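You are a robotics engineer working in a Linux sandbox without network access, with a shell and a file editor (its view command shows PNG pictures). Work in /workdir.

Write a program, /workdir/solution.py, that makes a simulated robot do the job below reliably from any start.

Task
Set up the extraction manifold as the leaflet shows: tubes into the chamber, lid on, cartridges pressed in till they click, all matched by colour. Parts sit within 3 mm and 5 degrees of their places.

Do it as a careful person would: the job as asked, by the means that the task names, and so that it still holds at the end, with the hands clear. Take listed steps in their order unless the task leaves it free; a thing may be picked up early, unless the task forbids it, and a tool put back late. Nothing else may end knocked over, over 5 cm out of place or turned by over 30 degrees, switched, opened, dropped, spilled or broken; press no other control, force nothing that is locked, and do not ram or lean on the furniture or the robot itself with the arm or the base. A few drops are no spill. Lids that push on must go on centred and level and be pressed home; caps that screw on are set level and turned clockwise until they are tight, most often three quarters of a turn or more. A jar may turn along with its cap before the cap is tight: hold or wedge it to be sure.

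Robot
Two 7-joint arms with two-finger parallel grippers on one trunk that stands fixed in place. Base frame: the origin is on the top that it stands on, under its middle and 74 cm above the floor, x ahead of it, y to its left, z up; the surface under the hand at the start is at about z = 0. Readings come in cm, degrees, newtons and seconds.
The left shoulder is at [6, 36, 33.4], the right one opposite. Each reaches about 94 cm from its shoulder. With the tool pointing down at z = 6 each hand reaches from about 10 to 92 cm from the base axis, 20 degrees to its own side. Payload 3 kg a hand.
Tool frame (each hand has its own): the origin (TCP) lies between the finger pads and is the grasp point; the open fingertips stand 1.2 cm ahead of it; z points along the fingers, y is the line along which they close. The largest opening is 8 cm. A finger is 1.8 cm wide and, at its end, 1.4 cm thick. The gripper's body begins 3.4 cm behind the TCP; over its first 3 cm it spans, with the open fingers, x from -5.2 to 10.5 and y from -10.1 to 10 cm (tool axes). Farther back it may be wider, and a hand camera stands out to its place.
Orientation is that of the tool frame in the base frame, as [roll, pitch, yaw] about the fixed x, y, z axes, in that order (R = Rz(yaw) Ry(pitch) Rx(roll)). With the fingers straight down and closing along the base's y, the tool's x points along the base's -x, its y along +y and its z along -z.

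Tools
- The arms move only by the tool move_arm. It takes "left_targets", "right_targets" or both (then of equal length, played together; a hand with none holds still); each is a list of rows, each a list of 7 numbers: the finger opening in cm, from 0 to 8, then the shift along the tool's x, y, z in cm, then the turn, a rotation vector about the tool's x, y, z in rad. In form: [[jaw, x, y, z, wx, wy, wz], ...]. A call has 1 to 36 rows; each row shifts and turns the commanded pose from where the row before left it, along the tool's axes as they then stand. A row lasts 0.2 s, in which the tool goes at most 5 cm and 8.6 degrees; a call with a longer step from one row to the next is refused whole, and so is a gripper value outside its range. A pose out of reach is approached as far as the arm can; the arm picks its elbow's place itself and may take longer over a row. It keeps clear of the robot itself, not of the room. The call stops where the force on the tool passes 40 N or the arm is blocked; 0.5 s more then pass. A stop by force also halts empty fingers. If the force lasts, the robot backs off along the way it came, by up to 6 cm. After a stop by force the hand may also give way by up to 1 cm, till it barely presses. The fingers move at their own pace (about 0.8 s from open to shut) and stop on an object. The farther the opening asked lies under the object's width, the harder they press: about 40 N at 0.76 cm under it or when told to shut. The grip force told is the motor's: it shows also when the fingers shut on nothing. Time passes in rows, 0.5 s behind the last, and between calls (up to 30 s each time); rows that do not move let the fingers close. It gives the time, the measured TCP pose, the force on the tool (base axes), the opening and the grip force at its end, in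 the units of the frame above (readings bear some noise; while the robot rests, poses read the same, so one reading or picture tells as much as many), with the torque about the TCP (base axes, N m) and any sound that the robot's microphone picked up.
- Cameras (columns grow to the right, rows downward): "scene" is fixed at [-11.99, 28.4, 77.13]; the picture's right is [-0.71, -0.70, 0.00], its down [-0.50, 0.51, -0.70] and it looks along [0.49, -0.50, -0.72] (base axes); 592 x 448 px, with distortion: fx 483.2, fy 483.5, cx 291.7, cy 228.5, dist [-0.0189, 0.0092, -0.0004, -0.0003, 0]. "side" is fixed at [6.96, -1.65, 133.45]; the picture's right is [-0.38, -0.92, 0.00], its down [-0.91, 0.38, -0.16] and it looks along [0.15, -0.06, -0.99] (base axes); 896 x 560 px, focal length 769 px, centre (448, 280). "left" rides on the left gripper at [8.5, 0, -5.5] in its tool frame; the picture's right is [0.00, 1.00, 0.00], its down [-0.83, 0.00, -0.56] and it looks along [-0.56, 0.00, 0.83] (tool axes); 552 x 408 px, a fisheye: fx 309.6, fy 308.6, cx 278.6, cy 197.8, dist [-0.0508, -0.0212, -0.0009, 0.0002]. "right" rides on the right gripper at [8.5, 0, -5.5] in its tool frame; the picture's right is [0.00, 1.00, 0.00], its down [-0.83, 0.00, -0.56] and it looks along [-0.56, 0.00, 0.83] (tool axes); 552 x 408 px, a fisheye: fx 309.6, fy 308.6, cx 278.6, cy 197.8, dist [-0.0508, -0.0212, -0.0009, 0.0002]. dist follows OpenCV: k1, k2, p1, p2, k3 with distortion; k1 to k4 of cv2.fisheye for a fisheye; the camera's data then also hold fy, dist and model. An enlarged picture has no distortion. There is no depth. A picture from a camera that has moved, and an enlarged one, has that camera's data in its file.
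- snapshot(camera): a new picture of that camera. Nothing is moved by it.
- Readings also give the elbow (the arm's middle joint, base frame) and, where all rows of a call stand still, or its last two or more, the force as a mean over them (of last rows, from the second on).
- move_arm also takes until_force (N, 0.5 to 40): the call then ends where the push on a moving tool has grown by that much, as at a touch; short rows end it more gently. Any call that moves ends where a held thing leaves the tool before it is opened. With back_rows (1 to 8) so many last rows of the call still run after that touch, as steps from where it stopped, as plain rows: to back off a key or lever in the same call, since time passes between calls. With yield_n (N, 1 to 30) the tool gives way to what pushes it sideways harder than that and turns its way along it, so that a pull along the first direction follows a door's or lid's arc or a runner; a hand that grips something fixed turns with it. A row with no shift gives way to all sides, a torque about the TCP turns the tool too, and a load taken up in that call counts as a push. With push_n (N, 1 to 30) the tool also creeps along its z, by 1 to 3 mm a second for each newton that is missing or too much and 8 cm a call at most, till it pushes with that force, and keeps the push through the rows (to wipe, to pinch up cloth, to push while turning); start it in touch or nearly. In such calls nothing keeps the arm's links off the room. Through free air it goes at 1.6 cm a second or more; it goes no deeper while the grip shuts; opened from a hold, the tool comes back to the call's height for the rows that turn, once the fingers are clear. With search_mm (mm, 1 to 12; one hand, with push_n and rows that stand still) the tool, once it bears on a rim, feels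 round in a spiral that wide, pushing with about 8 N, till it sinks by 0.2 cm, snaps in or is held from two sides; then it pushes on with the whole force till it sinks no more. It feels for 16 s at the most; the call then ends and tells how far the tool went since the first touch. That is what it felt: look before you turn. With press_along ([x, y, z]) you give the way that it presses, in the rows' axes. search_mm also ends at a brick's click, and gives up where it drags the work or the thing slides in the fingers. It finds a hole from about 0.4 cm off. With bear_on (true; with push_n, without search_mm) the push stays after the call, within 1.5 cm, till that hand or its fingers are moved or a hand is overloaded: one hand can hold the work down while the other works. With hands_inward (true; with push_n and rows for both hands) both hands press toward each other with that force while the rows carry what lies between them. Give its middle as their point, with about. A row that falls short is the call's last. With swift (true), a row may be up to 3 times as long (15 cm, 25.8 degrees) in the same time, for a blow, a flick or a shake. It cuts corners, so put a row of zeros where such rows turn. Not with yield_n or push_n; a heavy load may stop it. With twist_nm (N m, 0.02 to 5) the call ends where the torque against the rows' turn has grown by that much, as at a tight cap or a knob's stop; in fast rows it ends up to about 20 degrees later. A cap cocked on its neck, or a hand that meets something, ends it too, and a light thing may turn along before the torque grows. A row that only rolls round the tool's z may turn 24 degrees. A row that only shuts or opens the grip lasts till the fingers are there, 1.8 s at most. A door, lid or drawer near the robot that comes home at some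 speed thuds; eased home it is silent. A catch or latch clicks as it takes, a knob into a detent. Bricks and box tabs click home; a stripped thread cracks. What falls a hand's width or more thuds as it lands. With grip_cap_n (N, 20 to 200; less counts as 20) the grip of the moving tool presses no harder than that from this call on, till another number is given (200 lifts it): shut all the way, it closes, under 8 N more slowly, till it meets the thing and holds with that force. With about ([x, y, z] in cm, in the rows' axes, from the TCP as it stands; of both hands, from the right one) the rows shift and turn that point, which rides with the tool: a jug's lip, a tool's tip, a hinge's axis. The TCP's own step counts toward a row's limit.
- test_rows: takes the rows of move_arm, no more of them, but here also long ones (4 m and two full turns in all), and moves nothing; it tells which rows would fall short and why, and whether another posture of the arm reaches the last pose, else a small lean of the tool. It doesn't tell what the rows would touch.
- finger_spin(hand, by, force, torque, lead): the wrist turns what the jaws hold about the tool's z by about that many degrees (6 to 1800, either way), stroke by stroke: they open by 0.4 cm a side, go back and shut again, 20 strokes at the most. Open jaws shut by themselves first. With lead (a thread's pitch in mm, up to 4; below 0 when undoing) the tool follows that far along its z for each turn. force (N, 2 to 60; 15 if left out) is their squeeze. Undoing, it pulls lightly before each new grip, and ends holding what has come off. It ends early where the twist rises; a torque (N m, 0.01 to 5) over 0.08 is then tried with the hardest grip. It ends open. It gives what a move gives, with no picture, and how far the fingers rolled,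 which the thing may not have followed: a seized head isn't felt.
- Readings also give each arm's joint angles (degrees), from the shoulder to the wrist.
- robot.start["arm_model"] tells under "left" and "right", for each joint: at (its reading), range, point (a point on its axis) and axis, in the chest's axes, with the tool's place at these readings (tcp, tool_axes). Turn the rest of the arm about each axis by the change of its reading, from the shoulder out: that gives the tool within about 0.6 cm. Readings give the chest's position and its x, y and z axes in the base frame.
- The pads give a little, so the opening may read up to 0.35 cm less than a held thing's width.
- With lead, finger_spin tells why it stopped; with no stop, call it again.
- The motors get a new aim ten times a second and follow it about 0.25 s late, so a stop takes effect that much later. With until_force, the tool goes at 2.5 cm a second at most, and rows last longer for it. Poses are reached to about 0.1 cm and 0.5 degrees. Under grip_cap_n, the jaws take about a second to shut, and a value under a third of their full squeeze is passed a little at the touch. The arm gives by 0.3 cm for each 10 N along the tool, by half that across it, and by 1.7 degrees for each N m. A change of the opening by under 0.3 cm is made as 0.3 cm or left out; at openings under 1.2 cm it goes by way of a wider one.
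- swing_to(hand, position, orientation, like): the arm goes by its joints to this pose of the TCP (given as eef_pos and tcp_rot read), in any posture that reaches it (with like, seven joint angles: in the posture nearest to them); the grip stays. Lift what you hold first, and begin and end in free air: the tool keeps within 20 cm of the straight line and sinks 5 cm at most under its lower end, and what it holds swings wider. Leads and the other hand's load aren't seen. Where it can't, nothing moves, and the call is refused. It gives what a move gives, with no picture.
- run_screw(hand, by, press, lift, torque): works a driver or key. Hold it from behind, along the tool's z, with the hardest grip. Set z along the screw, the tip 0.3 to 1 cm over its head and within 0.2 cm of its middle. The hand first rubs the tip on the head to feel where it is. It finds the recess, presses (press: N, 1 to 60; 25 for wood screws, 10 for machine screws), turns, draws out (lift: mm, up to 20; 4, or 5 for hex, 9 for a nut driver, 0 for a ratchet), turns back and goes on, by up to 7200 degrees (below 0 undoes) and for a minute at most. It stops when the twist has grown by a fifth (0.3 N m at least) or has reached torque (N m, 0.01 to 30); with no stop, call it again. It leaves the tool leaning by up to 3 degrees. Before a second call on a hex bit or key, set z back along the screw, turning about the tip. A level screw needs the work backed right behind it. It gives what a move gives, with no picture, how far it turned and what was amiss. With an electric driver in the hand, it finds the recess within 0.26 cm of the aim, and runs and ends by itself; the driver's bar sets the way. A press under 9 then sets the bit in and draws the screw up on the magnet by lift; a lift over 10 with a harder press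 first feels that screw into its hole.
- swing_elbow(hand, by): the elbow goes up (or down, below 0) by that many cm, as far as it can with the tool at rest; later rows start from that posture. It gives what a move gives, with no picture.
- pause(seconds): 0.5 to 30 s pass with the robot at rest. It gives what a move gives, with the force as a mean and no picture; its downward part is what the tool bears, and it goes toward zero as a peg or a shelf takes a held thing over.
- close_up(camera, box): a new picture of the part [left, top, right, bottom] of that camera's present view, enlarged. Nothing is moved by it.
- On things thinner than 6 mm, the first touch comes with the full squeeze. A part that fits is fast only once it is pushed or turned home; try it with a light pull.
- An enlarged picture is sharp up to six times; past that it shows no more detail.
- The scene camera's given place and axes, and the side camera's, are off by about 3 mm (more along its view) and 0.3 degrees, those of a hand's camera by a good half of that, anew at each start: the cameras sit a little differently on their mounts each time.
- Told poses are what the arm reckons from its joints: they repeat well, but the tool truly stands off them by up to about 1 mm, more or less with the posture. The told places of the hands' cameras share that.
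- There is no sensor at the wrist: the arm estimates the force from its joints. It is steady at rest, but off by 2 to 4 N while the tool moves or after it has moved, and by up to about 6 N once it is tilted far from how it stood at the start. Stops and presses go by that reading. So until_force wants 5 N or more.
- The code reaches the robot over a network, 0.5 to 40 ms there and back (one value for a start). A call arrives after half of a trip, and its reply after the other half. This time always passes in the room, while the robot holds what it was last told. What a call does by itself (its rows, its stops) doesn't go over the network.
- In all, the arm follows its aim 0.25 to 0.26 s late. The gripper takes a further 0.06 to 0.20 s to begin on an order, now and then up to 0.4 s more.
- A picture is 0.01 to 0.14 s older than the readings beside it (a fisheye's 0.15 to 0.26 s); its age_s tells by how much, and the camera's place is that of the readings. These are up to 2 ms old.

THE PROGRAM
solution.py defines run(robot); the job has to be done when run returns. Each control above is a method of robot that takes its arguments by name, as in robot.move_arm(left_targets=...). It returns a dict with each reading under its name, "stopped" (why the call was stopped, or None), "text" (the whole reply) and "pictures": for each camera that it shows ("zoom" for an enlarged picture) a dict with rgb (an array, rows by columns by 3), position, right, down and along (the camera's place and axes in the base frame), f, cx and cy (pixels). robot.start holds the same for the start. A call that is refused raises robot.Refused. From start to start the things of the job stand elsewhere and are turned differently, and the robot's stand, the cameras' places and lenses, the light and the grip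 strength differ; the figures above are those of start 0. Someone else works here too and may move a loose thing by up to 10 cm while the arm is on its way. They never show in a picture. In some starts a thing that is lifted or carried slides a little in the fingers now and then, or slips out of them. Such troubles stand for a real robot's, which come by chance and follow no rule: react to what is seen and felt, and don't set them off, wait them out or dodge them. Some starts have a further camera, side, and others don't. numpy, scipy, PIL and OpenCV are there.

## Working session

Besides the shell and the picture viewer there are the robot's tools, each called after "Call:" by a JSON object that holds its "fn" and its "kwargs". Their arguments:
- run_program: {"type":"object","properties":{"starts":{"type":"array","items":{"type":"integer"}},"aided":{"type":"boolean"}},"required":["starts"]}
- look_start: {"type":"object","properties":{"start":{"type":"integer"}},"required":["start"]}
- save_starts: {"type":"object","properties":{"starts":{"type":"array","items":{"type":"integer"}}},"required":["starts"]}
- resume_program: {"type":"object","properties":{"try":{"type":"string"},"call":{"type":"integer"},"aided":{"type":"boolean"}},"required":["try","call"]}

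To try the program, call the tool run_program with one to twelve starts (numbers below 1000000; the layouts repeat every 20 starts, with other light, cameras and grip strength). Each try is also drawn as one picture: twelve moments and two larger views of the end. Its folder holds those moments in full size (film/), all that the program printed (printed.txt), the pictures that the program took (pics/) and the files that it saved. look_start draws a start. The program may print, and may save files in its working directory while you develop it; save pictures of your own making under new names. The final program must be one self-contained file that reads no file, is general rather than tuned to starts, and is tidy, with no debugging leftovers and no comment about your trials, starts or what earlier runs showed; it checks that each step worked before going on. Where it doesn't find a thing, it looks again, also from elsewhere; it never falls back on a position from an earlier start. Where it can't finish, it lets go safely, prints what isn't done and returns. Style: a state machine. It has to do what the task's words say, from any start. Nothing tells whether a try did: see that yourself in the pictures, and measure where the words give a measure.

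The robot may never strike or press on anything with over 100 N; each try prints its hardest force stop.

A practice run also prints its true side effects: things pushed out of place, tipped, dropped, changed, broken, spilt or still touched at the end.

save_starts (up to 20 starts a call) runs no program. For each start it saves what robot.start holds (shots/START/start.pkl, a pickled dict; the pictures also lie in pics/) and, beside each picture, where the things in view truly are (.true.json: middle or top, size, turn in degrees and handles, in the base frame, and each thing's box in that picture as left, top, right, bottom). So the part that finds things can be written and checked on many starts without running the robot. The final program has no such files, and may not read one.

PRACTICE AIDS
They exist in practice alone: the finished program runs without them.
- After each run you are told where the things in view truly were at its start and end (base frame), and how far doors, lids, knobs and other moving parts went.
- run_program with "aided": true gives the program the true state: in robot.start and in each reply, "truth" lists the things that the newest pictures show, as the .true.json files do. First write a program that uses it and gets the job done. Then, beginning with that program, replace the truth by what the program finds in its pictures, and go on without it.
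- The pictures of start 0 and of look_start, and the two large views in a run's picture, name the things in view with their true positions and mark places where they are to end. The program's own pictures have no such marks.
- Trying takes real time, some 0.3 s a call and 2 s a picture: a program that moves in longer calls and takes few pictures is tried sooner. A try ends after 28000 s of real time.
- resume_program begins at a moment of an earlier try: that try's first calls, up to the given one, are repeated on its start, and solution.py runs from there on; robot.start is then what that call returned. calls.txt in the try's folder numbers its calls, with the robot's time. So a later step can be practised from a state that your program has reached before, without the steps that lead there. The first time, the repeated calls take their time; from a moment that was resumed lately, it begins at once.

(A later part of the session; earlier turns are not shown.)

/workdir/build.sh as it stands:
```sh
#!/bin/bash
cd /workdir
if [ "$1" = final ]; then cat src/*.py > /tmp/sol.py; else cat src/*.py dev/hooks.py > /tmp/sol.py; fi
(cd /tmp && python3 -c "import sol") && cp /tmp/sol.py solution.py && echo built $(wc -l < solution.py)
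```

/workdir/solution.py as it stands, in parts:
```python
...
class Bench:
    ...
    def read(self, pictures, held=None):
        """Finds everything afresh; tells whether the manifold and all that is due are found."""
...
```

```bash
cd /workdir && cat src/g_hands.py src/j_pilot.py; awk 'length>100 {print FILENAME": "FNR}' src/*.py; python3 -m pyflakes --version
```

```text
# --------------------------------------------------------------------------- the hands

class Trouble(Exception):
    """A step did not go as it should."""


class Refusal(Trouble):
    """The robot did not accept a call."""


class Unseen(Trouble):
    """A picture does not show a thing where it should be."""


class OutOfReach(Trouble):
    """An arm does not get to a pose, and nothing has been disturbed."""

    def __init__(self, arm, pose):
        super().__init__(f'the {arm.hand} hand does not get where it is needed')
        self.arm, self.pose = arm, pose


class Arm:
    """One arm with its gripper and camera, and the part that it carries."""

    def __init__(self, robot, hand, readings):
        self.robot, self.hand, self.readings = robot, hand, readings
        self.kinematics = Kinematics(robot.start, hand)
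        self.side = self.kinematics.side
        self.lens = robot.start['pictures'][hand]
        camera = shift(*self.lens['position'])
        camera[:3, :3] = np.transpose([self.lens[axis] for axis in ('right', 'down', 'along')])
        self.mount = inv(self.pose) @ camera
        self.gains = None
        self.opening, self.gripped = 8.0, 0.0
        self.part = self.held = self.taken = None
        self.parked = self.still = self.calibrated = self.clicked = False

    @property
    def pose(self):
        pose = shift(*self.readings[self.hand + '_eef_pos'])
        angles = self.readings[self.hand + '_tcp_rot']
        pose[:3, :3] = Rotation.from_euler('xyz', angles, degrees=True).as_matrix()
        return pose

    @property
    def joints(self):
        return np.array(self.readings[self.hand + '_joint angles'])

    @property
    def width(self):
        return self.readings[self.hand + '_grip_width']

    def body(self):
        return placed(PALM + finger_solids(self.width), self.pose)

    def skin(self):
        """Points all over the hand and its part, in the tool's frame."""
        skin = hand_skin(self.width)
        return skin if self.part is None else np.vstack([skin, apply(self.held, self.part.skin)])

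    def call(self, control, **arguments):
        try:
            reply = getattr(self.robot, control)(**arguments)
        except self.robot.Refused as refusal:
            raise Refusal(f'the {self.hand} arm refused a move: {refusal}')
        self.readings.update(reply)
        self.still = control == 'pause'
        self.clicked |= any(sound in str(reply.get('heard')) for sound in ('snap', 'click'))
        if self.part is not None:
            part = self.part
            part.pose = self.pose @ self.held
            if self.width < self.gripped - 0.7:
                self.part = part.pose = None
                raise Trouble(f'the {part.name} slipped out of the fingers')
        return reply

    def rows(self, poses, pace):
        rows, at = [], self.pose
        for goal in poses:
            distance, angle = gap(at, goal)
            count = int(np.ceil(max(distance / pace, angle / 8, 1)))
            stops = [blend(at, goal, i / count) for i in range(count + 1)]
            rows += [[self.opening, *step_between(a, b).tolist()] for a, b in zip(stops, stops[1:])]
            at = goal
        return rows

    def follow(self, poses, pace=4.0, **limits):
        """Goes through the poses by 'pace' cm a row; gives the last reply."""
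        rows = self.rows(poses, pace)
        self.parked = False
        for first in range(0, len(rows), 36):
            reply = self.call('move_arm', **{self.hand + '_targets': rows[first:first + 36]},
                              **limits)
            if reply['stopped']:
                break
        return reply

    def swing(self, pose, posture):
        angles = Rotation.from_matrix(pose[:3, :3]).as_euler('xyz', degrees=True)
        self.call('swing_to', hand=self.hand, position=pose[:3, 3].tolist(),
                  orientation=angles.tolist(), like=posture.tolist())

    def is_at(self, pose, within=0.4):
        distance, angle = gap(self.pose, pose)
        return distance < within and angle < 7 * within

    def rehearse(self, *poses):
        rows = self.rows(poses, 3.0)[:36]
        if 'fall short' in self.robot.test_rows(**{self.hand + '_targets': rows})['text']:
            raise OutOfReach(self, poses[-1])

    def creep(self, *poses):
        """Goes slowly through poses near things, and backs off from any touch."""
        start = self.pose
        if self.follow(poses, 0.5, until_force=9)['stopped'] and not self.is_at(poses[-1], 0.3):
            gone = gap(start, self.pose)[0]
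            self.follow([blend(self.pose, start, min(1.0, 1.5 / (gone + 0.01)))], 1.0)
            raise Trouble(f'the {self.hand} hand touched something on its way')
        if not self.is_at(poses[-1]):
            raise Trouble(f'the {self.hand} hand fell short')

    def press(self, depth, force, pace):
        """Goes straight down until the push has grown by the force; gives the reply."""
        goal = raised(self.pose, -depth)
        reply = self.follow([goal], pace, until_force=force)
        give = self.pose[2, 3] - goal[2, 3]
        if not reply['stopped'] and give > 0.15:
            self.follow([raised(self.pose, give)], 0.5)
        return reply

    def set_fingers(self, opening, **limits):
        self.opening = opening
        self.follow([self.pose], **limits)

    def grasp(self, part, width):
        """Shuts the fingers, softly at first; they have to stop at the part's width."""
        opening = self.opening
        for squeeze in (20, 200):
            self.set_fingers(0.0, grip_cap_n=squeeze)
        if abs(self.width - width) > 0.35:
            self.set_fingers(opening)
            raise Trouble(f'the fingers missed the {part.name}')
        held = inv(self.pose) @ part.pose
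        self.held = self.taken = part.centred(held) if width == part.WIDTH else held
        self.part, self.gripped, self.clicked = part, self.width, False

    def release(self, opening):
        self.part = None
        self.set_fingers(opening)

    def window(self, points, margin):
        """The box in the fisheye picture that holds the points with a margin in cm."""
        local = apply(inv(self.pose @ self.mount), np.atleast_2d(points))
        off_axis = np.hypot(local[:, :1], local[:, 1:2]) + 1e-9
        angle = np.arctan2(off_axis, local[:, 2:])
        angle *= 1 + self.lens['dist'][0] * angle ** 2 + self.lens['dist'][1] * angle ** 4
        centre = self.lens['cx'], self.lens['cy']
        pixels = centre + self.lens['f'] * angle * local[:, :2] / off_axis
        border = self.lens['f'] * margin / np.linalg.norm(local, axis=1, keepdims=True)
        low = np.clip((pixels - border).min(0), [70, 0], [420, 320])
        high = np.clip((pixels + border).max(0), low + 60, [484, 384])
        return [int(v) for v in (*low, *high)]

    def zoom(self, window):
        if not self.still:
            self.call('pause', seconds=0.5)
        return self.robot.close_up(camera=self.hand, box=window)['pictures']['zoom']

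    def develop(self, data, tool):
        return Picture(data, tool @ self.mount, self.gains, placed(finger_solids(self.width), tool))

    def look(self, points, margin=1.0):
        data = self.zoom(self.window(points, margin))
        return self.develop(data, self.pose)

    def calibrate(self):
        """Finds how the camera sits on its mount, from the sight of the open finger pads."""
        windows = [self.window(apply(self.pose, [0, y, 0.2]), 1.7) for y in (-4.4, 4.4)]
        pictures = [Picture(self.zoom(window), np.eye(4), 1) for window in windows]
        pads, errors = Pads(self.mount), itertools.product((-0.7, -0.35, 0, 0.35, 0.7), repeat=3)
        pose = max((fit(pads, shift(*error), pictures, [0.18] * 6) for error in errors),
                   key=lambda found: found[1])[0]
        pose, share, _ = fit(pads, shift(*pose[:3, 3]), pictures, [0.18] * 6)
        if share > 0.8:
            self.mount, self.calibrated = self.mount @ inv(pose), True

    def refit(self, picture, screens=()):
        """Measures how the part sits in the fingers: as it was taken, slid, or pivoted."""
        part, fits = self.part, []
        changes = [(0.08, np.eye(4), part.SNUG)]
        changes += [(0.0, shift(aside, 0, 0), part.SLID) for aside in (0, -0.7, 0.7)]
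        changes += [(-0.05, turn('y', angle), part.SLID) for angle in part.PIVOTS]
        guesses = [(bonus, raised(self.pose @ change @ self.taken, slide), slack)
                   for bonus, change, slack in changes for slide in (0.6, 0, -0.5, -1.0)]
        for bonus, guess, slack in guesses + [(0.0, part.pose, part.SLID)]:
            pose, share, hits = fit(part, guess, [picture], slack, screens, 0.45)
            if part.agrees(pose, 1.2 * share, hits, [picture]):
                fits.append((share + bonus, pose))
        if not fits:
            raise Unseen(f'the {part.name} is not seen in the fingers')
        part.pose = max(fits, key=lambda found: found[0])[1]
        self.held = inv(self.pose) @ part.pose


# --------------------------------------------------------------------------- travelling

SURVEY_WINDOW = [130, 0, 426, 290]
SURVEY_ROUNDS = [(34, 90), (24, 65), (41, 110)]


class Pilot:
    """Takes the hands from place to place, over the things on the bench."""

    def __init__(self, bench, planner):
        self.bench, self.planner = bench, planner

    def rise(self, arm):
        above = self.planner.aloft(arm.pose, arm.skin())
        if not arm.is_at(above, 0.5):
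            arm.follow([above], 1.5)

    def sweep(self, arm, goal, posture):
        """Follows the straight line between two postures, raised wherever it is too low."""
        skin, change = arm.skin(), posture - arm.joints
        tall = self.bench.leaflet.body() + self.planner.other(arm).body()
        distance, angle = gap(arm.pose, goal)
        far = distance > 13 or angle > 20 or abs(change[6]) > 90
        count = int(np.abs(change).max() / 6) + 2 if far else 2
        path = []
        for pose in arm.kinematics.chain(np.linspace(arm.joints, posture, count))[0][1:-1]:
            pose = self.planner.aloft(pose, skin)
            lifts = (z for z in range(25) if clearance(apply(raised(pose, z), skin), tall) > 1)
            path.append(raised(pose, next(lifts, 0)))
        for poses in (path + [goal], [goal]):
            if arm.follow(poses, 4.0 if arm.part is None else 3.0)['stopped']:
                raise Trouble(f'the {arm.hand} arm was stopped on its way')
            if arm.is_at(goal):
                break
        sag = arm.kinematics.chain(posture)[1][2] - arm.kinematics.chain(arm.joints)[1][2]
        if sag > 6:
            with contextlib.suppress(Refusal):
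                arm.call('swing_elbow', hand=arm.hand, by=float(sag))

    def park(self, arm):
        if not arm.parked:
            self.rise(arm)
            rest = arm.kinematics.chain(RESTING)[0]
            self.sweep(arm, rest, RESTING)
            if np.abs(arm.joints - RESTING).max() > 12 and arm.pose[2, 3] > 45:
                with contextlib.suppress(Refusal):
                    arm.swing(rest, RESTING)
            arm.parked = True

    def travel(self, arm, goal, opening=None, alone=True, within=0.4):
        """Takes a hand to a pose in free air, with the other out of the way unless it is needed."""
        if alone:
            self.park(self.planner.other(arm))
        self.rise(arm)
        if opening is not None and arm.part is None:
            arm.opening = opening
        posture = arm.kinematics.solve(goal, arm.joints)[0]
        if posture is not None:
            self.sweep(arm, goal, posture)
            if not arm.is_at(goal, within):
                arm.follow([goal])
            if not arm.is_at(goal, within) and alone:
                arm.follow([raised(arm.pose, 10)])
                with contextlib.suppress(Refusal):
                    arm.swing(raised(goal, 10), posture)
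                    arm.follow([goal])
        if not arm.is_at(goal, within):
            raise OutOfReach(arm, goal)

    def two_views(self, arm, hover, points, margin=1.0):
        """Pictures of the points from both sides of a pose."""
        pictures, skin = [], hand_skin(8.0)
        for side in (1, -1):
            steps = [self.planner.aloft(hover @ shift(0, side * y, -2), skin) for y in (5, 3, 1)]
            free = (pose for pose in steps if arm.kinematics.solve(pose)[1] < 4
                    and clearance(apply(pose, skin), FIXTURES + self.bench.leaflet.body()) > 1)
            try:
                self.travel(arm, next(free, hover), 8.0, within=5.0)
            except OutOfReach:
                self.travel(arm, hover, 8.0, within=3.0)
            pictures.append(arm.look(points, margin))
        return pictures

    def overview(self, arm, x, yaw):
        """Pictures of the bench from a row of places across it."""
        shots = []
        for y in (46, 26, 6, -14):
            pose = pointing_down((x, arm.side * y, 38), -arm.side * yaw)
            if arm.kinematics.solve(pose)[1] < 3:
                self.travel(arm, pose, 8.0, within=3.0)
                if not arm.calibrated and arm.part is None:
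                    arm.calibrate()
                shots.append((arm.zoom(SURVEY_WINDOW), arm.pose))
        if arm.gains is None:
            pixels = np.vstack([data['rgb'].reshape(-1, 3)[::7] for data, _ in shots])
            arm.gains = 140 / np.median(pixels, 0)
        pictures = [arm.develop(*shot) for shot in shots]
        for picture, (_, tool) in zip(pictures, shots if arm.part is not None else ()):
            picture.blockers += placed(arm.part.solids, tool @ arm.held)
        return pictures
python3.13: No module named pyflakes
```

```bash
cd /workdir && ./build.sh final && python3 - <<'E'
import ast,re,collections
s=open('solution.py').read();t=ast.parse(s)
defs=set();uses=collections.Counter()
for n in ast.walk(t):
    if isinstance(n,(ast.FunctionDef,ast.ClassDef)): defs.add(n.name)
    if isinstance(n,ast.Name):
        (defs.add(n.id) if isinstance(n.ctx,ast.Store) else uses.update([n.id]))
    if isinstance(n,ast.Attribute):
        (defs.add(n.attr) if isinstance(n.ctx,ast.Store) else uses.update([n.attr]))
    if isinstance(n,ast.arg): defs.add(n.arg)
    if isinstance(n,ast.Import):
        for a in n.names: defs.add(a.asname or a.name)
print(sorted(d for d in defs if not uses[d]))
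print(re.findall(r'.*(?:open\(|pickle|truth|print\(|import ).*',s))
print([l for l in s.split('\n') if '#' in l and '-----' not in l])
E
cp solution.py /workdir/dev/final_v1.py; md5sum solution.py
```

```text
built 1975
['_', 'align', 'check', 'choose', 'feel', 'fetch', 'finish', 'give_up', 'hand_over', 'inspect', 'let_go', 'lift_off', 'prepare', 'reseat', 'survey', 'withdraw']
['import collections', 'import contextlib', 'import enum', 'import functools', 'import itertools', 'import cv2', 'import numpy as np', 'from scipy.ndimage import gaussian_filter1d', 'from scipy.spatial.transform import Rotation', "                print(f'{state.name.lower()}: {trouble}')", "        print('Not done: ' + ', '.join(left) + '.' if left else 'The manifold is set up.')"]
['# At rest the shoulder is turned inward, which lets the other hand reach past its housing.', '    doubt = 0.0  # how much better than usual a fit has to be to show that it has not moved', 'SWINGS = sorted(itertools.product(range(-4, 5), (-1, 0, 1)),  # pitch and roll, the least first', 'PRESSES = (20, 1.0), (30, 1.5), (36, 3.0)  # force, and how far past the seat the hand aims']
ec395a613bdf26518e8abd7de644cc9d  solution.py
```

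Call:
{"fn": "run_program", "kwargs": {"starts": [180,181,182,183,184,185,186,187,188,189,190,192]}}

```text
start 180: the program ran to its end; ended at 1369 s after 786 calls; force stops 0; side effects: none; picture: runs/044_start180/film.png
truly, at the start (base frame, cm): manifold chamber middle [34.9, -14.6, 4.8], turned -1.0 degrees; collection tube middle [27.5, 15.6, 4.6], turned -65.0 degrees; collection tube middle [29.4, 11.6, 4.6], turned -65.0 degrees; collection tube middle [31.2, 7.6, 4.6], turned -65.0 degrees; collection tube middle [33.1, 3.7, 4.6], turned -65.0 degrees; manifold lid middle [28.7, -32.7, 2.6], turned -109.0 degrees; extraction cartridge middle [37.2, -28.7, 4.7], turned -109.0 degrees; extraction cartridge middle [35.8, -32.8, 4.7], turned -109.0 degrees; extraction cartridge middle [34.4, -37.0, 4.7], turned -109.0 degrees; extraction cartridge middle [33.0, -41.1, 4.7], turned -109.0 degrees; manifold leaflet middle [58.9, -12.5, 13.3], turned -93.0 degrees; lens wipe box middle [64.0, -61.0, 3.5], turned -97.0 degrees; cartridge holder middle [30.2, -33.2, 1.0], turned -109.0 degrees; label tape roll middle [64.0, 39.0, 1.0], turned -90.0 degrees
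truly, at the end (base frame, cm): manifold chamber middle [34.9, -14.7, 4.8], turned -1.0 degrees; collection tube middle [35.1, -14.7, 4.8], turned -65.0 degrees; collection tube middle [27.1, -14.5, 4.8], turned -19.0 degrees; collection tube middle [39.1, -14.8, 4.8], turned 136.0 degrees; collection tube middle [31.2, -14.6, 4.8], turned -65.0 degrees; manifold lid middle [33.1, -14.6, 10.8], turned -1.0 degrees; extraction cartridge middle [39.1, -14.7, 15.4], turned -21.0 degrees; extraction cartridge middle [35.1, -14.6, 15.4], turned -39.0 degrees; extraction cartridge middle [31.1, -14.5, 15.4], turned 151.0 degrees; extraction cartridge middle [17.0, -28.5, 0.9], turned 53.0 degrees
align: the chamber is not where it was
fetch: the lid slipped out of the fingers
align: the lid slipped out of the fingers
align: the red cartridge slipped out of the fingers
choose: the red cartridge cannot be reached
choose: the red cartridge cannot be reached
choose: the red cartridge cannot be reached
choose: the red cartridge cannot be reached
choose: the red cartridge cannot be reached
choose: the red cartridge cannot be reached
choose: the red cartridge cannot be reached
Not done: red cartridge.

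start 181: the program ran to its end; ended at 818 s after 500 calls; force stops 0; side effects: none; picture: runs/044_start181/film.png
truly, at the start (base frame, cm): manifold chamber middle [28.7, 9.1, 4.8], turned 60.0 degrees; collection tube middle [35.4, 41.7, 4.6], turned -94.0 degrees; collection tube middle [35.1, 37.3, 4.6], turned -94.0 degrees; collection tube middle [34.8, 32.9, 4.6], turned -94.0 degrees; collection tube middle [34.5, 28.5, 4.6], turned -94.0 degrees; manifold lid middle [27.9, -18.9, 2.6], turned -87.0 degrees; extraction cartridge middle [34.4, -11.9, 4.7], turned -87.0 degrees; extraction cartridge middle [34.6, -16.3, 4.7], turned -87.0 degrees; extraction cartridge middle [34.8, -20.7, 4.7], turned -87.0 degrees; extraction cartridge middle [35.1, -25.1, 4.7], turned -87.0 degrees; manifold leaflet middle [57.8, 12.1, 13.3], turned -101.0 degrees; collection tube holder middle [34.9, 35.1, 1.7], turned -94.0 degrees; lens wipe box middle [64.0, -41.0, 3.5], turned -97.0 degrees; cartridge holder middle [29.5, -18.8, 1.0], turned -87.0 degrees; label tape roll middle [64.0, 59.0, 1.0], turned -90.0 degrees
truly, at the end (base frame, cm): manifold chamber middle [28.7, 9.1, 4.8], turned 60.0 degrees; collection tube middle [28.8, 9.3, 4.8], turned -152.0 degrees; collection tube middle [24.8, 2.3, 4.8], turned -8.0 degrees; collection tube middle [30.8, 12.7, 4.8], turned -77.0 degrees; collection tube middle [26.8, 5.9, 4.8], turned 179.0 degrees; manifold lid middle [27.8, 7.6, 10.8], turned 60.0 degrees; extraction cartridge middle [30.8, 12.8, 15.4], turned -71.0 degrees; extraction cartridge middle [28.8, 9.4, 15.4], turned -98.0 degrees; extraction cartridge middle [26.8, 5.9, 15.4], turned 142.0 degrees; extraction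 cartridge middle [24.7, 2.5, 15.4], turned -69.0 degrees
The manifold is set up.

start 182: the program ran to its end; ended at 821 s after 504 calls; force stops 0; side effects: none; picture: runs/044_start182/film.png
truly, at the start (base frame, cm): manifold chamber middle [29.7, 0.4, 4.8], turned -153.0 degrees; collection tube middle [32.7, 33.0, 4.6], turned -100.0 degrees; collection tube middle [31.9, 28.7, 4.6], turned -100.0 degrees; collection tube middle [31.2, 24.3, 4.6], turned -100.0 degrees; collection tube middle [30.4, 20.0, 4.6], turned -100.0 degrees; manifold lid middle [24.2, -29.4, 2.6], turned 81.0 degrees; extraction cartridge middle [31.9, -14.9, 1.4], turned -175.0 degrees; extraction cartridge middle [32.0, -23.3, 4.7], turned -91.0 degrees; extraction cartridge middle [32.0, -27.7, 4.7], turned -91.0 degrees; extraction cartridge middle [32.8, -33.7, 1.6], turned 103.0 degrees; manifold leaflet middle [55.4, 7.7, 13.3], turned -89.0 degrees; label tape roll middle [59.0, 49.0, 1.0], turned -90.0 degrees; collection tube holder middle [31.6, 26.5, 1.7], turned -100.0 degrees; lens wipe box middle [59.0, -51.0, 3.5], turned -97.0 degrees
truly, at the end (base frame, cm): manifold chamber middle [29.7, 0.4, 4.8], turned -153.0 degrees; collection tube middle [29.4, 0.3, 4.8], turned 166.0 degrees; collection tube middle [36.5, 3.9, 4.8], turned -73.0 degrees; collection tube middle [25.9, -1.5, 4.8], turned -104.0 degrees; collection tube middle [33.0, 2.1, 4.8], turned -71.0 degrees; manifold lid middle [31.2, 1.1, 10.8], turned -153.0 degrees; extraction cartridge middle [25.9, -1.6, 15.4], turned 4.0 degrees; extraction cartridge middle [29.4, 0.2, 15.4], turned -85.0 degrees; extraction cartridge middle [33.0, 2.1, 15.4], turned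 -106.0 degrees; extraction cartridge middle [36.5, 4.0, 15.4], turned -175.0 degrees
The manifold is set up.

start 183: the program ran to its end; ended at 816 s after 476 calls; force stops 0; side effects: none; picture: runs/044_start183/film.png
truly, at the start (base frame, cm): manifold chamber middle [25.6, 4.9, 4.8], turned -151.0 degrees; collection tube middle [25.1, 36.1, 4.6], turned -75.0 degrees; collection tube middle [26.2, 31.8, 4.6], turned -75.0 degrees; collection tube middle [27.4, 27.6, 4.6], turned -75.0 degrees; collection tube middle [28.6, 23.4, 4.6], turned -75.0 degrees; manifold lid middle [22.8, -21.9, 2.6], turned -86.0 degrees; extraction cartridge middle [29.4, -8.4, 0.9], turned 85.0 degrees; extraction cartridge middle [29.5, -19.2, 4.7], turned -86.0 degrees; extraction cartridge middle [29.8, -23.6, 4.7], turned -86.0 degrees; extraction cartridge middle [31.7, -30.2, 1.6], turned -95.0 degrees; manifold leaflet middle [54.2, 16.4, 13.3], turned -81.0 degrees; label tape roll middle [59.0, 54.0, 1.0], turned -90.0 degrees; collection tube holder middle [26.8, 29.7, 1.7], turned -75.0 degrees; cartridge holder middle [24.4, -21.8, 1.0], turned -86.0 degrees; lens wipe box middle [59.0, -46.0, 3.5], turned -97.0 degrees
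truly, at the end (base frame, cm): manifold chamber middle [25.6, 4.9, 4.8], turned -151.0 degrees; collection tube middle [25.4, 4.8, 4.8], turned -77.0 degrees; collection tube middle [32.4, 8.6, 4.8], turned -77.0 degrees; collection tube middle [21.9, 2.9, 4.8], turned -106.0 degrees; collection tube middle [28.8, 6.7, 4.8], turned -77.0 degrees; manifold lid middle [27.1, 5.8, 10.8], turned -151.0 degrees; extraction cartridge middle [21.8, 2.9, 15.4], turned 38.0 degrees; extraction cartridge middle [25.4, 4.8, 15.4], turned -84.0 degrees; extraction cartridge middle [28.9, 6.7, 15.4], turned -101.0 degrees; extraction cartridge middle [32.4, 8.7, 15.4], turned 6.0 degrees
The manifold is set up.

start 184: the program ran to its end; ended at 1021 s after 568 calls; force stops 0; side effects: none; picture: runs/044_start184/film.png
truly, at the start (base frame, cm): manifold chamber middle [26.5, -7.4, 4.8], turned 135.0 degrees; collection tube middle [23.6, 28.3, 4.6], turned -83.0 degrees; collection tube middle [24.1, 24.0, 4.6], turned -83.0 degrees; collection tube middle [24.6, 19.6, 4.6], turned -83.0 degrees; collection tube middle [25.1, 15.2, 4.6], turned -83.0 degrees; manifold lid middle [23.0, -31.0, 2.6], turned -83.0 degrees; extraction cartridge middle [28.9, -23.5, 4.7], turned -82.0 degrees; extraction cartridge middle [29.4, -27.9, 4.7], turned -82.0 degrees; extraction cartridge middle [30.8, -34.7, 1.8], turned 97.0 degrees; extraction cartridge middle [31.7, -37.9, 1.6], turned -25.0 degrees; manifold leaflet middle [53.1, -10.0, 13.3], turned -82.0 degrees; cartridge holder middle [24.6, -30.8, 1.0], turned -82.0 degrees; label tape roll middle [59.0, 44.0, 1.0], turned -90.0 degrees; lens wipe box middle [59.0, -56.0, 3.5], turned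 -97.0 degrees
truly, at the end (base frame, cm): manifold chamber middle [26.5, -7.4, 4.8], turned 135.0 degrees; collection tube middle [26.4, -7.2, 4.8], turned 27.0 degrees; collection tube middle [32.1, -12.9, 4.8], turned -149.0 degrees; collection tube middle [23.5, -4.4, 4.8], turned -8.0 degrees; collection tube middle [29.2, -10.1, 4.8], turned -82.0 degrees; manifold lid middle [27.8, -8.6, 10.8], turned 135.0 degrees; extraction cartridge middle [23.5, -4.4, 15.4], turned -172.0 degrees; extraction cartridge middle [26.3, -7.2, 15.4], turned -109.0 degrees; extraction cartridge middle [29.2, -10.0, 15.4], turned -171.0 degrees; extraction cartridge middle [32.0, -12.8, 15.4], turned 158.0 degrees
fetch: the lid slipped out of the fingers
The manifold is set up.

start 185: the program ran to its end; ended at 698 s after 441 calls; force stops 0; side effects: none; picture: runs/044_start185/film.png
truly, at the start (base frame, cm): manifold chamber middle [28.9, 5.8, 4.8], turned 158.0 degrees; collection tube middle [29.4, 36.1, 4.6], turned -91.0 degrees; collection tube middle [29.3, 31.7, 4.6], turned -91.0 degrees; collection tube middle [29.2, 27.3, 4.6], turned -91.0 degrees; collection tube middle [29.0, 22.9, 4.6], turned -91.0 degrees; manifold lid middle [28.9, -15.0, 2.6], turned -98.0 degrees; extraction cartridge middle [36.5, -9.3, 4.7], turned -98.0 degrees; extraction cartridge middle [36.0, -13.7, 4.7], turned -98.0 degrees; extraction cartridge middle [35.4, -18.0, 4.7], turned -98.0 degrees; extraction cartridge middle [34.5, -27.5, 1.2], turned -126.0 degrees; manifold leaflet middle [56.7, -1.5, 13.3], turned -85.0 degrees; collection tube holder middle [29.2, 29.5, 1.7], turned -91.0 degrees; cartridge holder middle [30.5, -15.2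, 1.0], turned -98.0 degrees; label tape roll middle [64.0, 59.0, 1.0], turned -90.0 degrees; lens wipe box middle [64.0, -41.0, 3.5], turned -97.0 degrees
truly, at the end (base frame, cm): manifold chamber middle [28.9, 5.8, 4.8], turned 158.0 degrees; collection tube middle [28.7, 6.0, 4.8], turned -68.0 degrees; collection tube middle [36.1, 2.9, 4.8], turned -114.0 degrees; collection tube middle [25.0, 7.4, 4.8], turned -38.0 degrees; collection tube middle [32.4, 4.4, 4.8], turned -98.0 degrees; manifold lid middle [30.5, 5.1, 10.8], turned 158.0 degrees; extraction cartridge middle [24.9, 7.4, 15.4], turned -91.0 degrees; extraction cartridge middle [28.6, 5.9, 15.4], turned -39.0 degrees; extraction cartridge middle [32.4, 4.4, 15.4], turned -133.0 degrees; extraction cartridge middle [36.1, 2.9, 15.4], turned 45.0 degrees
The manifold is set up.

start 186: the program ran to its end; ended at 863 s after 508 calls; force stops 0; side effects: none; picture: runs/044_start186/film.png
truly, at the start (base frame, cm): manifold chamber middle [30.2, -1.0, 4.8], turned 124.0 degrees; collection tube middle [29.8, 32.2, 4.6], turned -77.0 degrees; collection tube middle [30.8, 27.9, 4.6], turned -77.0 degrees; collection tube middle [31.8, 23.6, 4.6], turned -77.0 degrees; collection tube middle [32.7, 19.3, 4.6], turned -77.0 degrees; manifold lid middle [24.1, -25.6, 2.6], turned -88.0 degrees; extraction cartridge middle [31.3, -18.9, 4.7], turned -90.0 degrees; extraction cartridge middle [33.7, -21.6, 1.4], turned -63.0 degrees; extraction cartridge middle [34.5, -28.5, 1.2], turned -25.0 degrees; extraction cartridge middle [32.2, -37.0, 1.2], turned -121.0 degrees; manifold leaflet middle [53.1, 5.7, 13.3], turned -87.0 degrees; lens wipe box middle [59.0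, -51.0, 3.5], turned -97.0 degrees; cartridge holder middle [26.1, -25.5, 1.0], turned -90.0 degrees
truly, at the end (base frame, cm): manifold chamber middle [30.2, -0.9, 4.8], turned 124.0 degrees; collection tube middle [30.1, -0.8, 4.8], turned -73.0 degrees; collection tube middle [34.6, -7.4, 4.8], turned -133.0 degrees; collection tube middle [27.8, 2.5, 4.8], turned 78.0 degrees; collection tube middle [32.3, -4.0, 4.8], turned -88.0 degrees; manifold lid middle [31.2, -2.4, 10.8], turned 124.0 degrees; extraction cartridge middle [27.8, 2.5, 15.4], turned -78.0 degrees; extraction cartridge middle [30.1, -0.8, 15.4], turned -162.0 degrees; extraction cartridge middle [32.3, -4.2, 15.5], turned 11.0 degrees; extraction cartridge middle [34.6, -7.4, 15.4], turned 15.0 degrees
The manifold is set up.

start 187: the program ran to its end; ended at 705 s after 450 calls; force stops 0; side effects: none; picture: runs/044_start187/film.png
truly, at the start (base frame, cm): manifold chamber middle [25.7, -0.6, 4.8], turned -155.0 degrees; collection tube middle [31.8, 33.1, 4.6], turned -119.0 degrees; collection tube middle [29.7, 29.3, 4.6], turned -119.0 degrees; collection tube middle [27.5, 25.4, 4.6], turned -119.0 degrees; collection tube middle [25.4, 21.6, 4.6], turned -119.0 degrees; manifold lid middle [22.7, -26.0, 2.6], turned -73.0 degrees; extraction cartridge middle [27.3, -17.7, 4.7], turned -73.0 degrees; extraction cartridge middle [28.6, -21.9, 4.7], turned -73.0 degrees; extraction cartridge middle [31.7, -28.8, 1.6], turned -87.0 degrees; extraction cartridge middle [31.1, -30.3, 4.7], turned -73.0 degrees; manifold leaflet middle [54.0, -3.4, 13.3], turned -90.0 degrees; lens wipe box middle [59.0, -51.0, 3.5], turned -97.0 degrees; collection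 tube holder middle [28.6, 27.4, 1.7], turned -119.0 degrees; label tape roll middle [59.0, 49.0, 1.0], turned -90.0 degrees
truly, at the end (base frame, cm): manifold chamber middle [25.8, -0.6, 4.8], turned -155.0 degrees; collection tube middle [25.5, -0.7, 4.8], turned -169.0 degrees; collection tube middle [32.8, 2.7, 4.8], turned -170.0 degrees; collection tube middle [21.9, -2.4, 4.8], turned -109.0 degrees; collection tube middle [29.2, 1.0, 4.8], turned -169.0 degrees; manifold lid middle [27.4, 0.3, 10.8], turned -155.0 degrees; extraction cartridge middle [21.9, -2.3, 15.4], turned -92.0 degrees; extraction cartridge middle [25.6, -0.6, 15.4], turned -88.0 degrees; extraction cartridge middle [29.2, 1.0, 15.4], turned 138.0 degrees; extraction cartridge middle [32.8, 2.8, 15.4], turned -118.0 degrees
The manifold is set up.

start 188: the program ran to its end; ended at 779 s after 499 calls; force stops 0; side effects: none; picture: runs/044_start188/film.png
truly, at the start (base frame, cm): manifold chamber middle [32.2, 3.8, 4.8], turned 162.0 degrees; collection tube middle [34.4, 29.9, 4.6], turned -116.0 degrees; collection tube middle [32.5, 25.9, 4.6], turned -116.0 degrees; collection tube middle [30.6, 22.0, 4.6], turned -116.0 degrees; collection tube middle [28.7, 18.0, 4.6], turned -116.0 degrees; manifold lid middle [28.1, -20.5, 2.6], turned -86.0 degrees; extraction cartridge middle [34.4, -13.4, 4.7], turned -86.0 degrees; extraction cartridge middle [34.7, -17.8, 4.7], turned -86.0 degrees; extraction cartridge middle [35.0, -22.2, 4.7], turned -86.0 degrees; extraction cartridge middle [35.4, -26.6, 4.7], turned -86.0 degrees; manifold leaflet middle [58.0, -2.3, 13.3], turned -97.0 degrees; cartridge holder middle [29.7, -20.4, 1.0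], turned -86.0 degrees; lens wipe box middle [64.0, -46.0, 3.5], turned -97.0 degrees; collection tube holder middle [31.5, 23.9, 1.7], turned -116.0 degrees
truly, at the end (base frame, cm): manifold chamber middle [32.2, 3.8, 4.8], turned 162.0 degrees; collection tube middle [32.0, 3.8, 4.8], turned -102.0 degrees; collection tube middle [39.6, 1.4, 4.8], turned -151.0 degrees; collection tube middle [28.2, 5.1, 4.8], turned -133.0 degrees; collection tube middle [35.8, 2.6, 4.8], turned -117.0 degrees; manifold lid middle [33.8, 3.2, 10.8], turned 162.0 degrees; extraction cartridge middle [28.1, 5.0, 15.4], turned 35.0 degrees; extraction cartridge middle [31.9, 3.8, 15.4], turned -85.0 degrees; extraction cartridge middle [35.7, 2.6, 15.4], turned -145.0 degrees; extraction cartridge middle [39.5, 1.3, 15.4], turned -54.0 degrees
The manifold is set up.

start 189: the program ran to its end; ended at 755 s after 471 calls; force stops 0; side effects: none; picture: runs/044_start189/film.png
truly, at the start (base frame, cm): manifold chamber middle [29.7, -5.2, 4.8], turned -23.0 degrees; collection tube middle [32.3, 23.0, 4.6], turned -118.0 degrees; collection tube middle [30.2, 19.1, 4.6], turned -118.0 degrees; collection tube middle [28.1, 15.2, 4.6], turned -118.0 degrees; collection tube middle [26.1, 11.4, 4.6], turned -118.0 degrees; manifold lid middle [23.3, -28.8, 2.6], turned -72.0 degrees; extraction cartridge middle [27.8, -20.5, 4.7], turned -72.0 degrees; extraction cartridge middle [29.9, -22.3, 1.6], turned 88.0 degrees; extraction cartridge middle [30.5, -28.8, 4.7], turned -72.0 degrees; extraction cartridge middle [31.9, -33.0, 4.7], turned -72.0 degrees; manifold leaflet middle [54.7, -13.6, 13.3], turned -94.0 degrees; lens wipe box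 middle [59.0, -56.0, 3.5], turned -97.0 degrees; collection tube holder middle [29.2, 17.2, 1.7], turned -118.0 degrees
truly, at the end (base frame, cm): manifold chamber middle [29.7, -5.2, 4.8], turned -23.0 degrees; collection tube middle [29.9, -5.3, 4.8], turned -96.0 degrees; collection tube middle [22.5, -2.2, 4.8], turned -140.0 degrees; collection tube middle [33.6, -6.9, 4.8], turned -157.0 degrees; collection tube middle [26.3, -3.8, 4.8], turned -111.0 degrees; manifold lid middle [28.0, -4.6, 10.8], turned -23.0 degrees; extraction cartridge middle [33.5, -6.9, 15.4], turned 29.0 degrees; extraction cartridge middle [29.9, -5.3, 15.4], turned 134.0 degrees; extraction cartridge middle [26.2, -3.8, 15.4], turned 60.0 degrees; extraction cartridge middle [22.5, -2.2, 15.4], turned -46.0 degrees
The manifold is set up.

start 190: the program ran to its end; ended at 752 s after 458 calls; force stops 0; side effects: none; picture: runs/044_start190/film.png
truly, at the start (base frame, cm): manifold chamber middle [34.3, -4.5, 4.8], turned 88.0 degrees; collection tube middle [29.3, 28.8, 4.6], turned -54.0 degrees; collection tube middle [31.9, 25.2, 4.6], turned -54.0 degrees; collection tube middle [34.5, 21.6, 4.6], turned -54.0 degrees; collection tube middle [37.0, 18.1, 4.6], turned -54.0 degrees; manifold lid middle [27.6, -29.9, 2.6], turned -89.0 degrees; extraction cartridge middle [34.3, -23.2, 4.7], turned -89.0 degrees; extraction cartridge middle [35.9, -29.6, 1.5], turned -66.0 degrees; extraction cartridge middle [34.4, -32.0, 4.7], turned -89.0 degrees; extraction cartridge middle [34.5, -36.4, 4.7], turned -89.0 degrees; manifold leaflet middle [59.9, -9.7, 13.3], turned -98.0 degrees; collection tube holder middle [33.2, 23.4, 1.7],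 turned -54.0 degrees; lens wipe box middle [64.0, -56.0, 3.5], turned -97.0 degrees; label tape roll middle [64.0, 44.0, 1.0], turned -90.0 degrees
truly, at the end (base frame, cm): manifold chamber middle [34.4, -4.5, 4.8], turned 88.0 degrees; collection tube middle [34.3, -4.3, 4.8], turned -107.0 degrees; collection tube middle [34.0, -12.2, 4.8], turned -170.0 degrees; collection tube middle [34.5, -0.3, 4.8], turned 70.0 degrees; collection tube middle [34.2, -8.2, 4.8], turned -41.0 degrees; manifold lid middle [34.3, -6.2, 10.8], turned 88.0 degrees; extraction cartridge middle [34.5, -0.2, 15.4], turned -24.0 degrees; extraction cartridge middle [34.4, -4.2, 15.4], turned -115.0 degrees; extraction cartridge middle [34.2, -8.2, 15.4], turned 6.0 degrees; extraction cartridge middle [34.1, -12.2, 15.5], turned -70.0 degrees
The manifold is set up.

start 192: the program ran to its end; ended at 657 s after 418 calls; force stops 0; side effects: none; picture: runs/044_start192/film.png
truly, at the start (base frame, cm): manifold chamber middle [27.9, -0.1, 4.8], turned 50.0 degrees; collection tube middle [27.7, 32.8, 4.6], turned -113.0 degrees; collection tube middle [26.0, 28.8, 4.6], turned -113.0 degrees; collection tube middle [24.2, 24.7, 4.6], turned -113.0 degrees; collection tube middle [22.5, 20.7, 4.6], turned -113.0 degrees; manifold lid middle [23.7, -25.6, 2.6], turned -95.0 degrees; extraction cartridge middle [31.0, -19.5, 4.7], turned -95.0 degrees; extraction cartridge middle [30.6, -23.9, 4.7], turned -95.0 degrees; extraction cartridge middle [30.3, -28.3, 4.7], turned -95.0 degrees; extraction cartridge middle [36.2, -35.1, 0.9], turned 160.0 degrees; manifold leaflet middle [54.5, -2.8, 13.3], turned -98.0 degrees; lens wipe box middle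 [59.0, -51.0, 3.5], turned -97.0 degrees; label tape roll middle [59.0, 49.0, 1.0], turned -90.0 degrees; cartridge holder middle [25.3, -25.7, 1.0], turned -95.0 degrees
truly, at the end (base frame, cm): manifold chamber middle [27.9, -0.1, 4.8], turned 50.0 degrees; collection tube middle [28.0, 0.2, 4.8], turned -154.0 degrees; collection tube middle [22.9, -6.0, 4.8], turned -33.0 degrees; collection tube middle [30.6, 3.1, 4.8], turned -169.0 degrees; collection tube middle [25.4, -2.9, 4.8], turned -109.0 degrees; manifold lid middle [26.7, -1.4, 10.8], turned 50.0 degrees; extraction cartridge middle [30.6, 3.1, 15.4], turned -77.0 degrees; extraction cartridge middle [28.0, 0.1, 15.4], turned -91.0 degrees; extraction cartridge middle [25.5, -3.0, 15.4], turned -77.0 degrees; extraction cartridge middle [22.9, -6.0, 15.4], turned 148.0 degrees
The manifold is set up.
```

```bash
cd /workdir && md5sum solution.py dev/final_v1.py && ls runs/044_start180 && ls runs/044_start180/film runs/044_start180/pics | head -40 && cat runs/044_start180/printed.txt && ls dev
```

```text
ec395a613bdf26518e8abd7de644cc9d  solution.py
ec395a613bdf26518e8abd7de644cc9d  dev/final_v1.py
calls.txt
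film
film.png
pics
printed.txt
solution.py
runs/044_start180/film:
00_0s.png
01_36s.png
02_99s.png
03_152s.png
04_225s.png
05_310s.png
06_494s.png
07_677s.png
08_836s.png
09_979s.png
10_1210s.png
11_1369s.png

runs/044_start180/pics:
000_left.json
000_left.png
000_right.json
000_right.png
000_scene.json
000_scene.png
000_side.json
000_side.png
012_zoom.json
012_zoom.png
013_zoom.json
013_zoom.png
014_zoom.json
014_zoom.png
018_zoom.json
018_zoom.png
021_zoom.json
021_zoom.png
025_zoom.json
025_zoom.png
034_zoom.json
034_zoom.png
035_zoom.json
035_zoom.png
036_zoom.json
align: the chamber is not where it was
fetch: the lid slipped out of the fingers
align: the lid slipped out of the fingers
align: the red cartridge slipped out of the fingers
choose: the red cartridge cannot be reached
choose: the red cartridge cannot be reached
choose: the red cartridge cannot be reached
choose: the red cartridge cannot be reached
choose: the red cartridge cannot be reached
choose: the red cartridge cannot be reached
choose: the red cartridge cannot be reached
Not done: red cartridge.
ba.py
base.py
cal1.pkl
cal13.pkl
cal8.pkl
collect.py
drop.py
ed.py
exp_reach.py
exp_text.py
final_v1.py
flange.py
grid.py
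hooks.py
ins.py
kin.py
last.py
lib.py
mont.py
mounts.pkl
moved.py
offgrip.py
perch.py
shape.py
show.py
skew.py
sum.py
t_edge.py
t_fall.py
t_fallplot.py
t_hand.py
t_lid.py
t_loose.py
t_lying.py
t_plan.py
t_read.py
t_refit.py
t_rod.py
t_slide.py
t_survey.py
t_tilt.py
t_top.py
t_twin.py
t_twin2.py
taps.py
tilts.py
vis.py
x_probe.py
```

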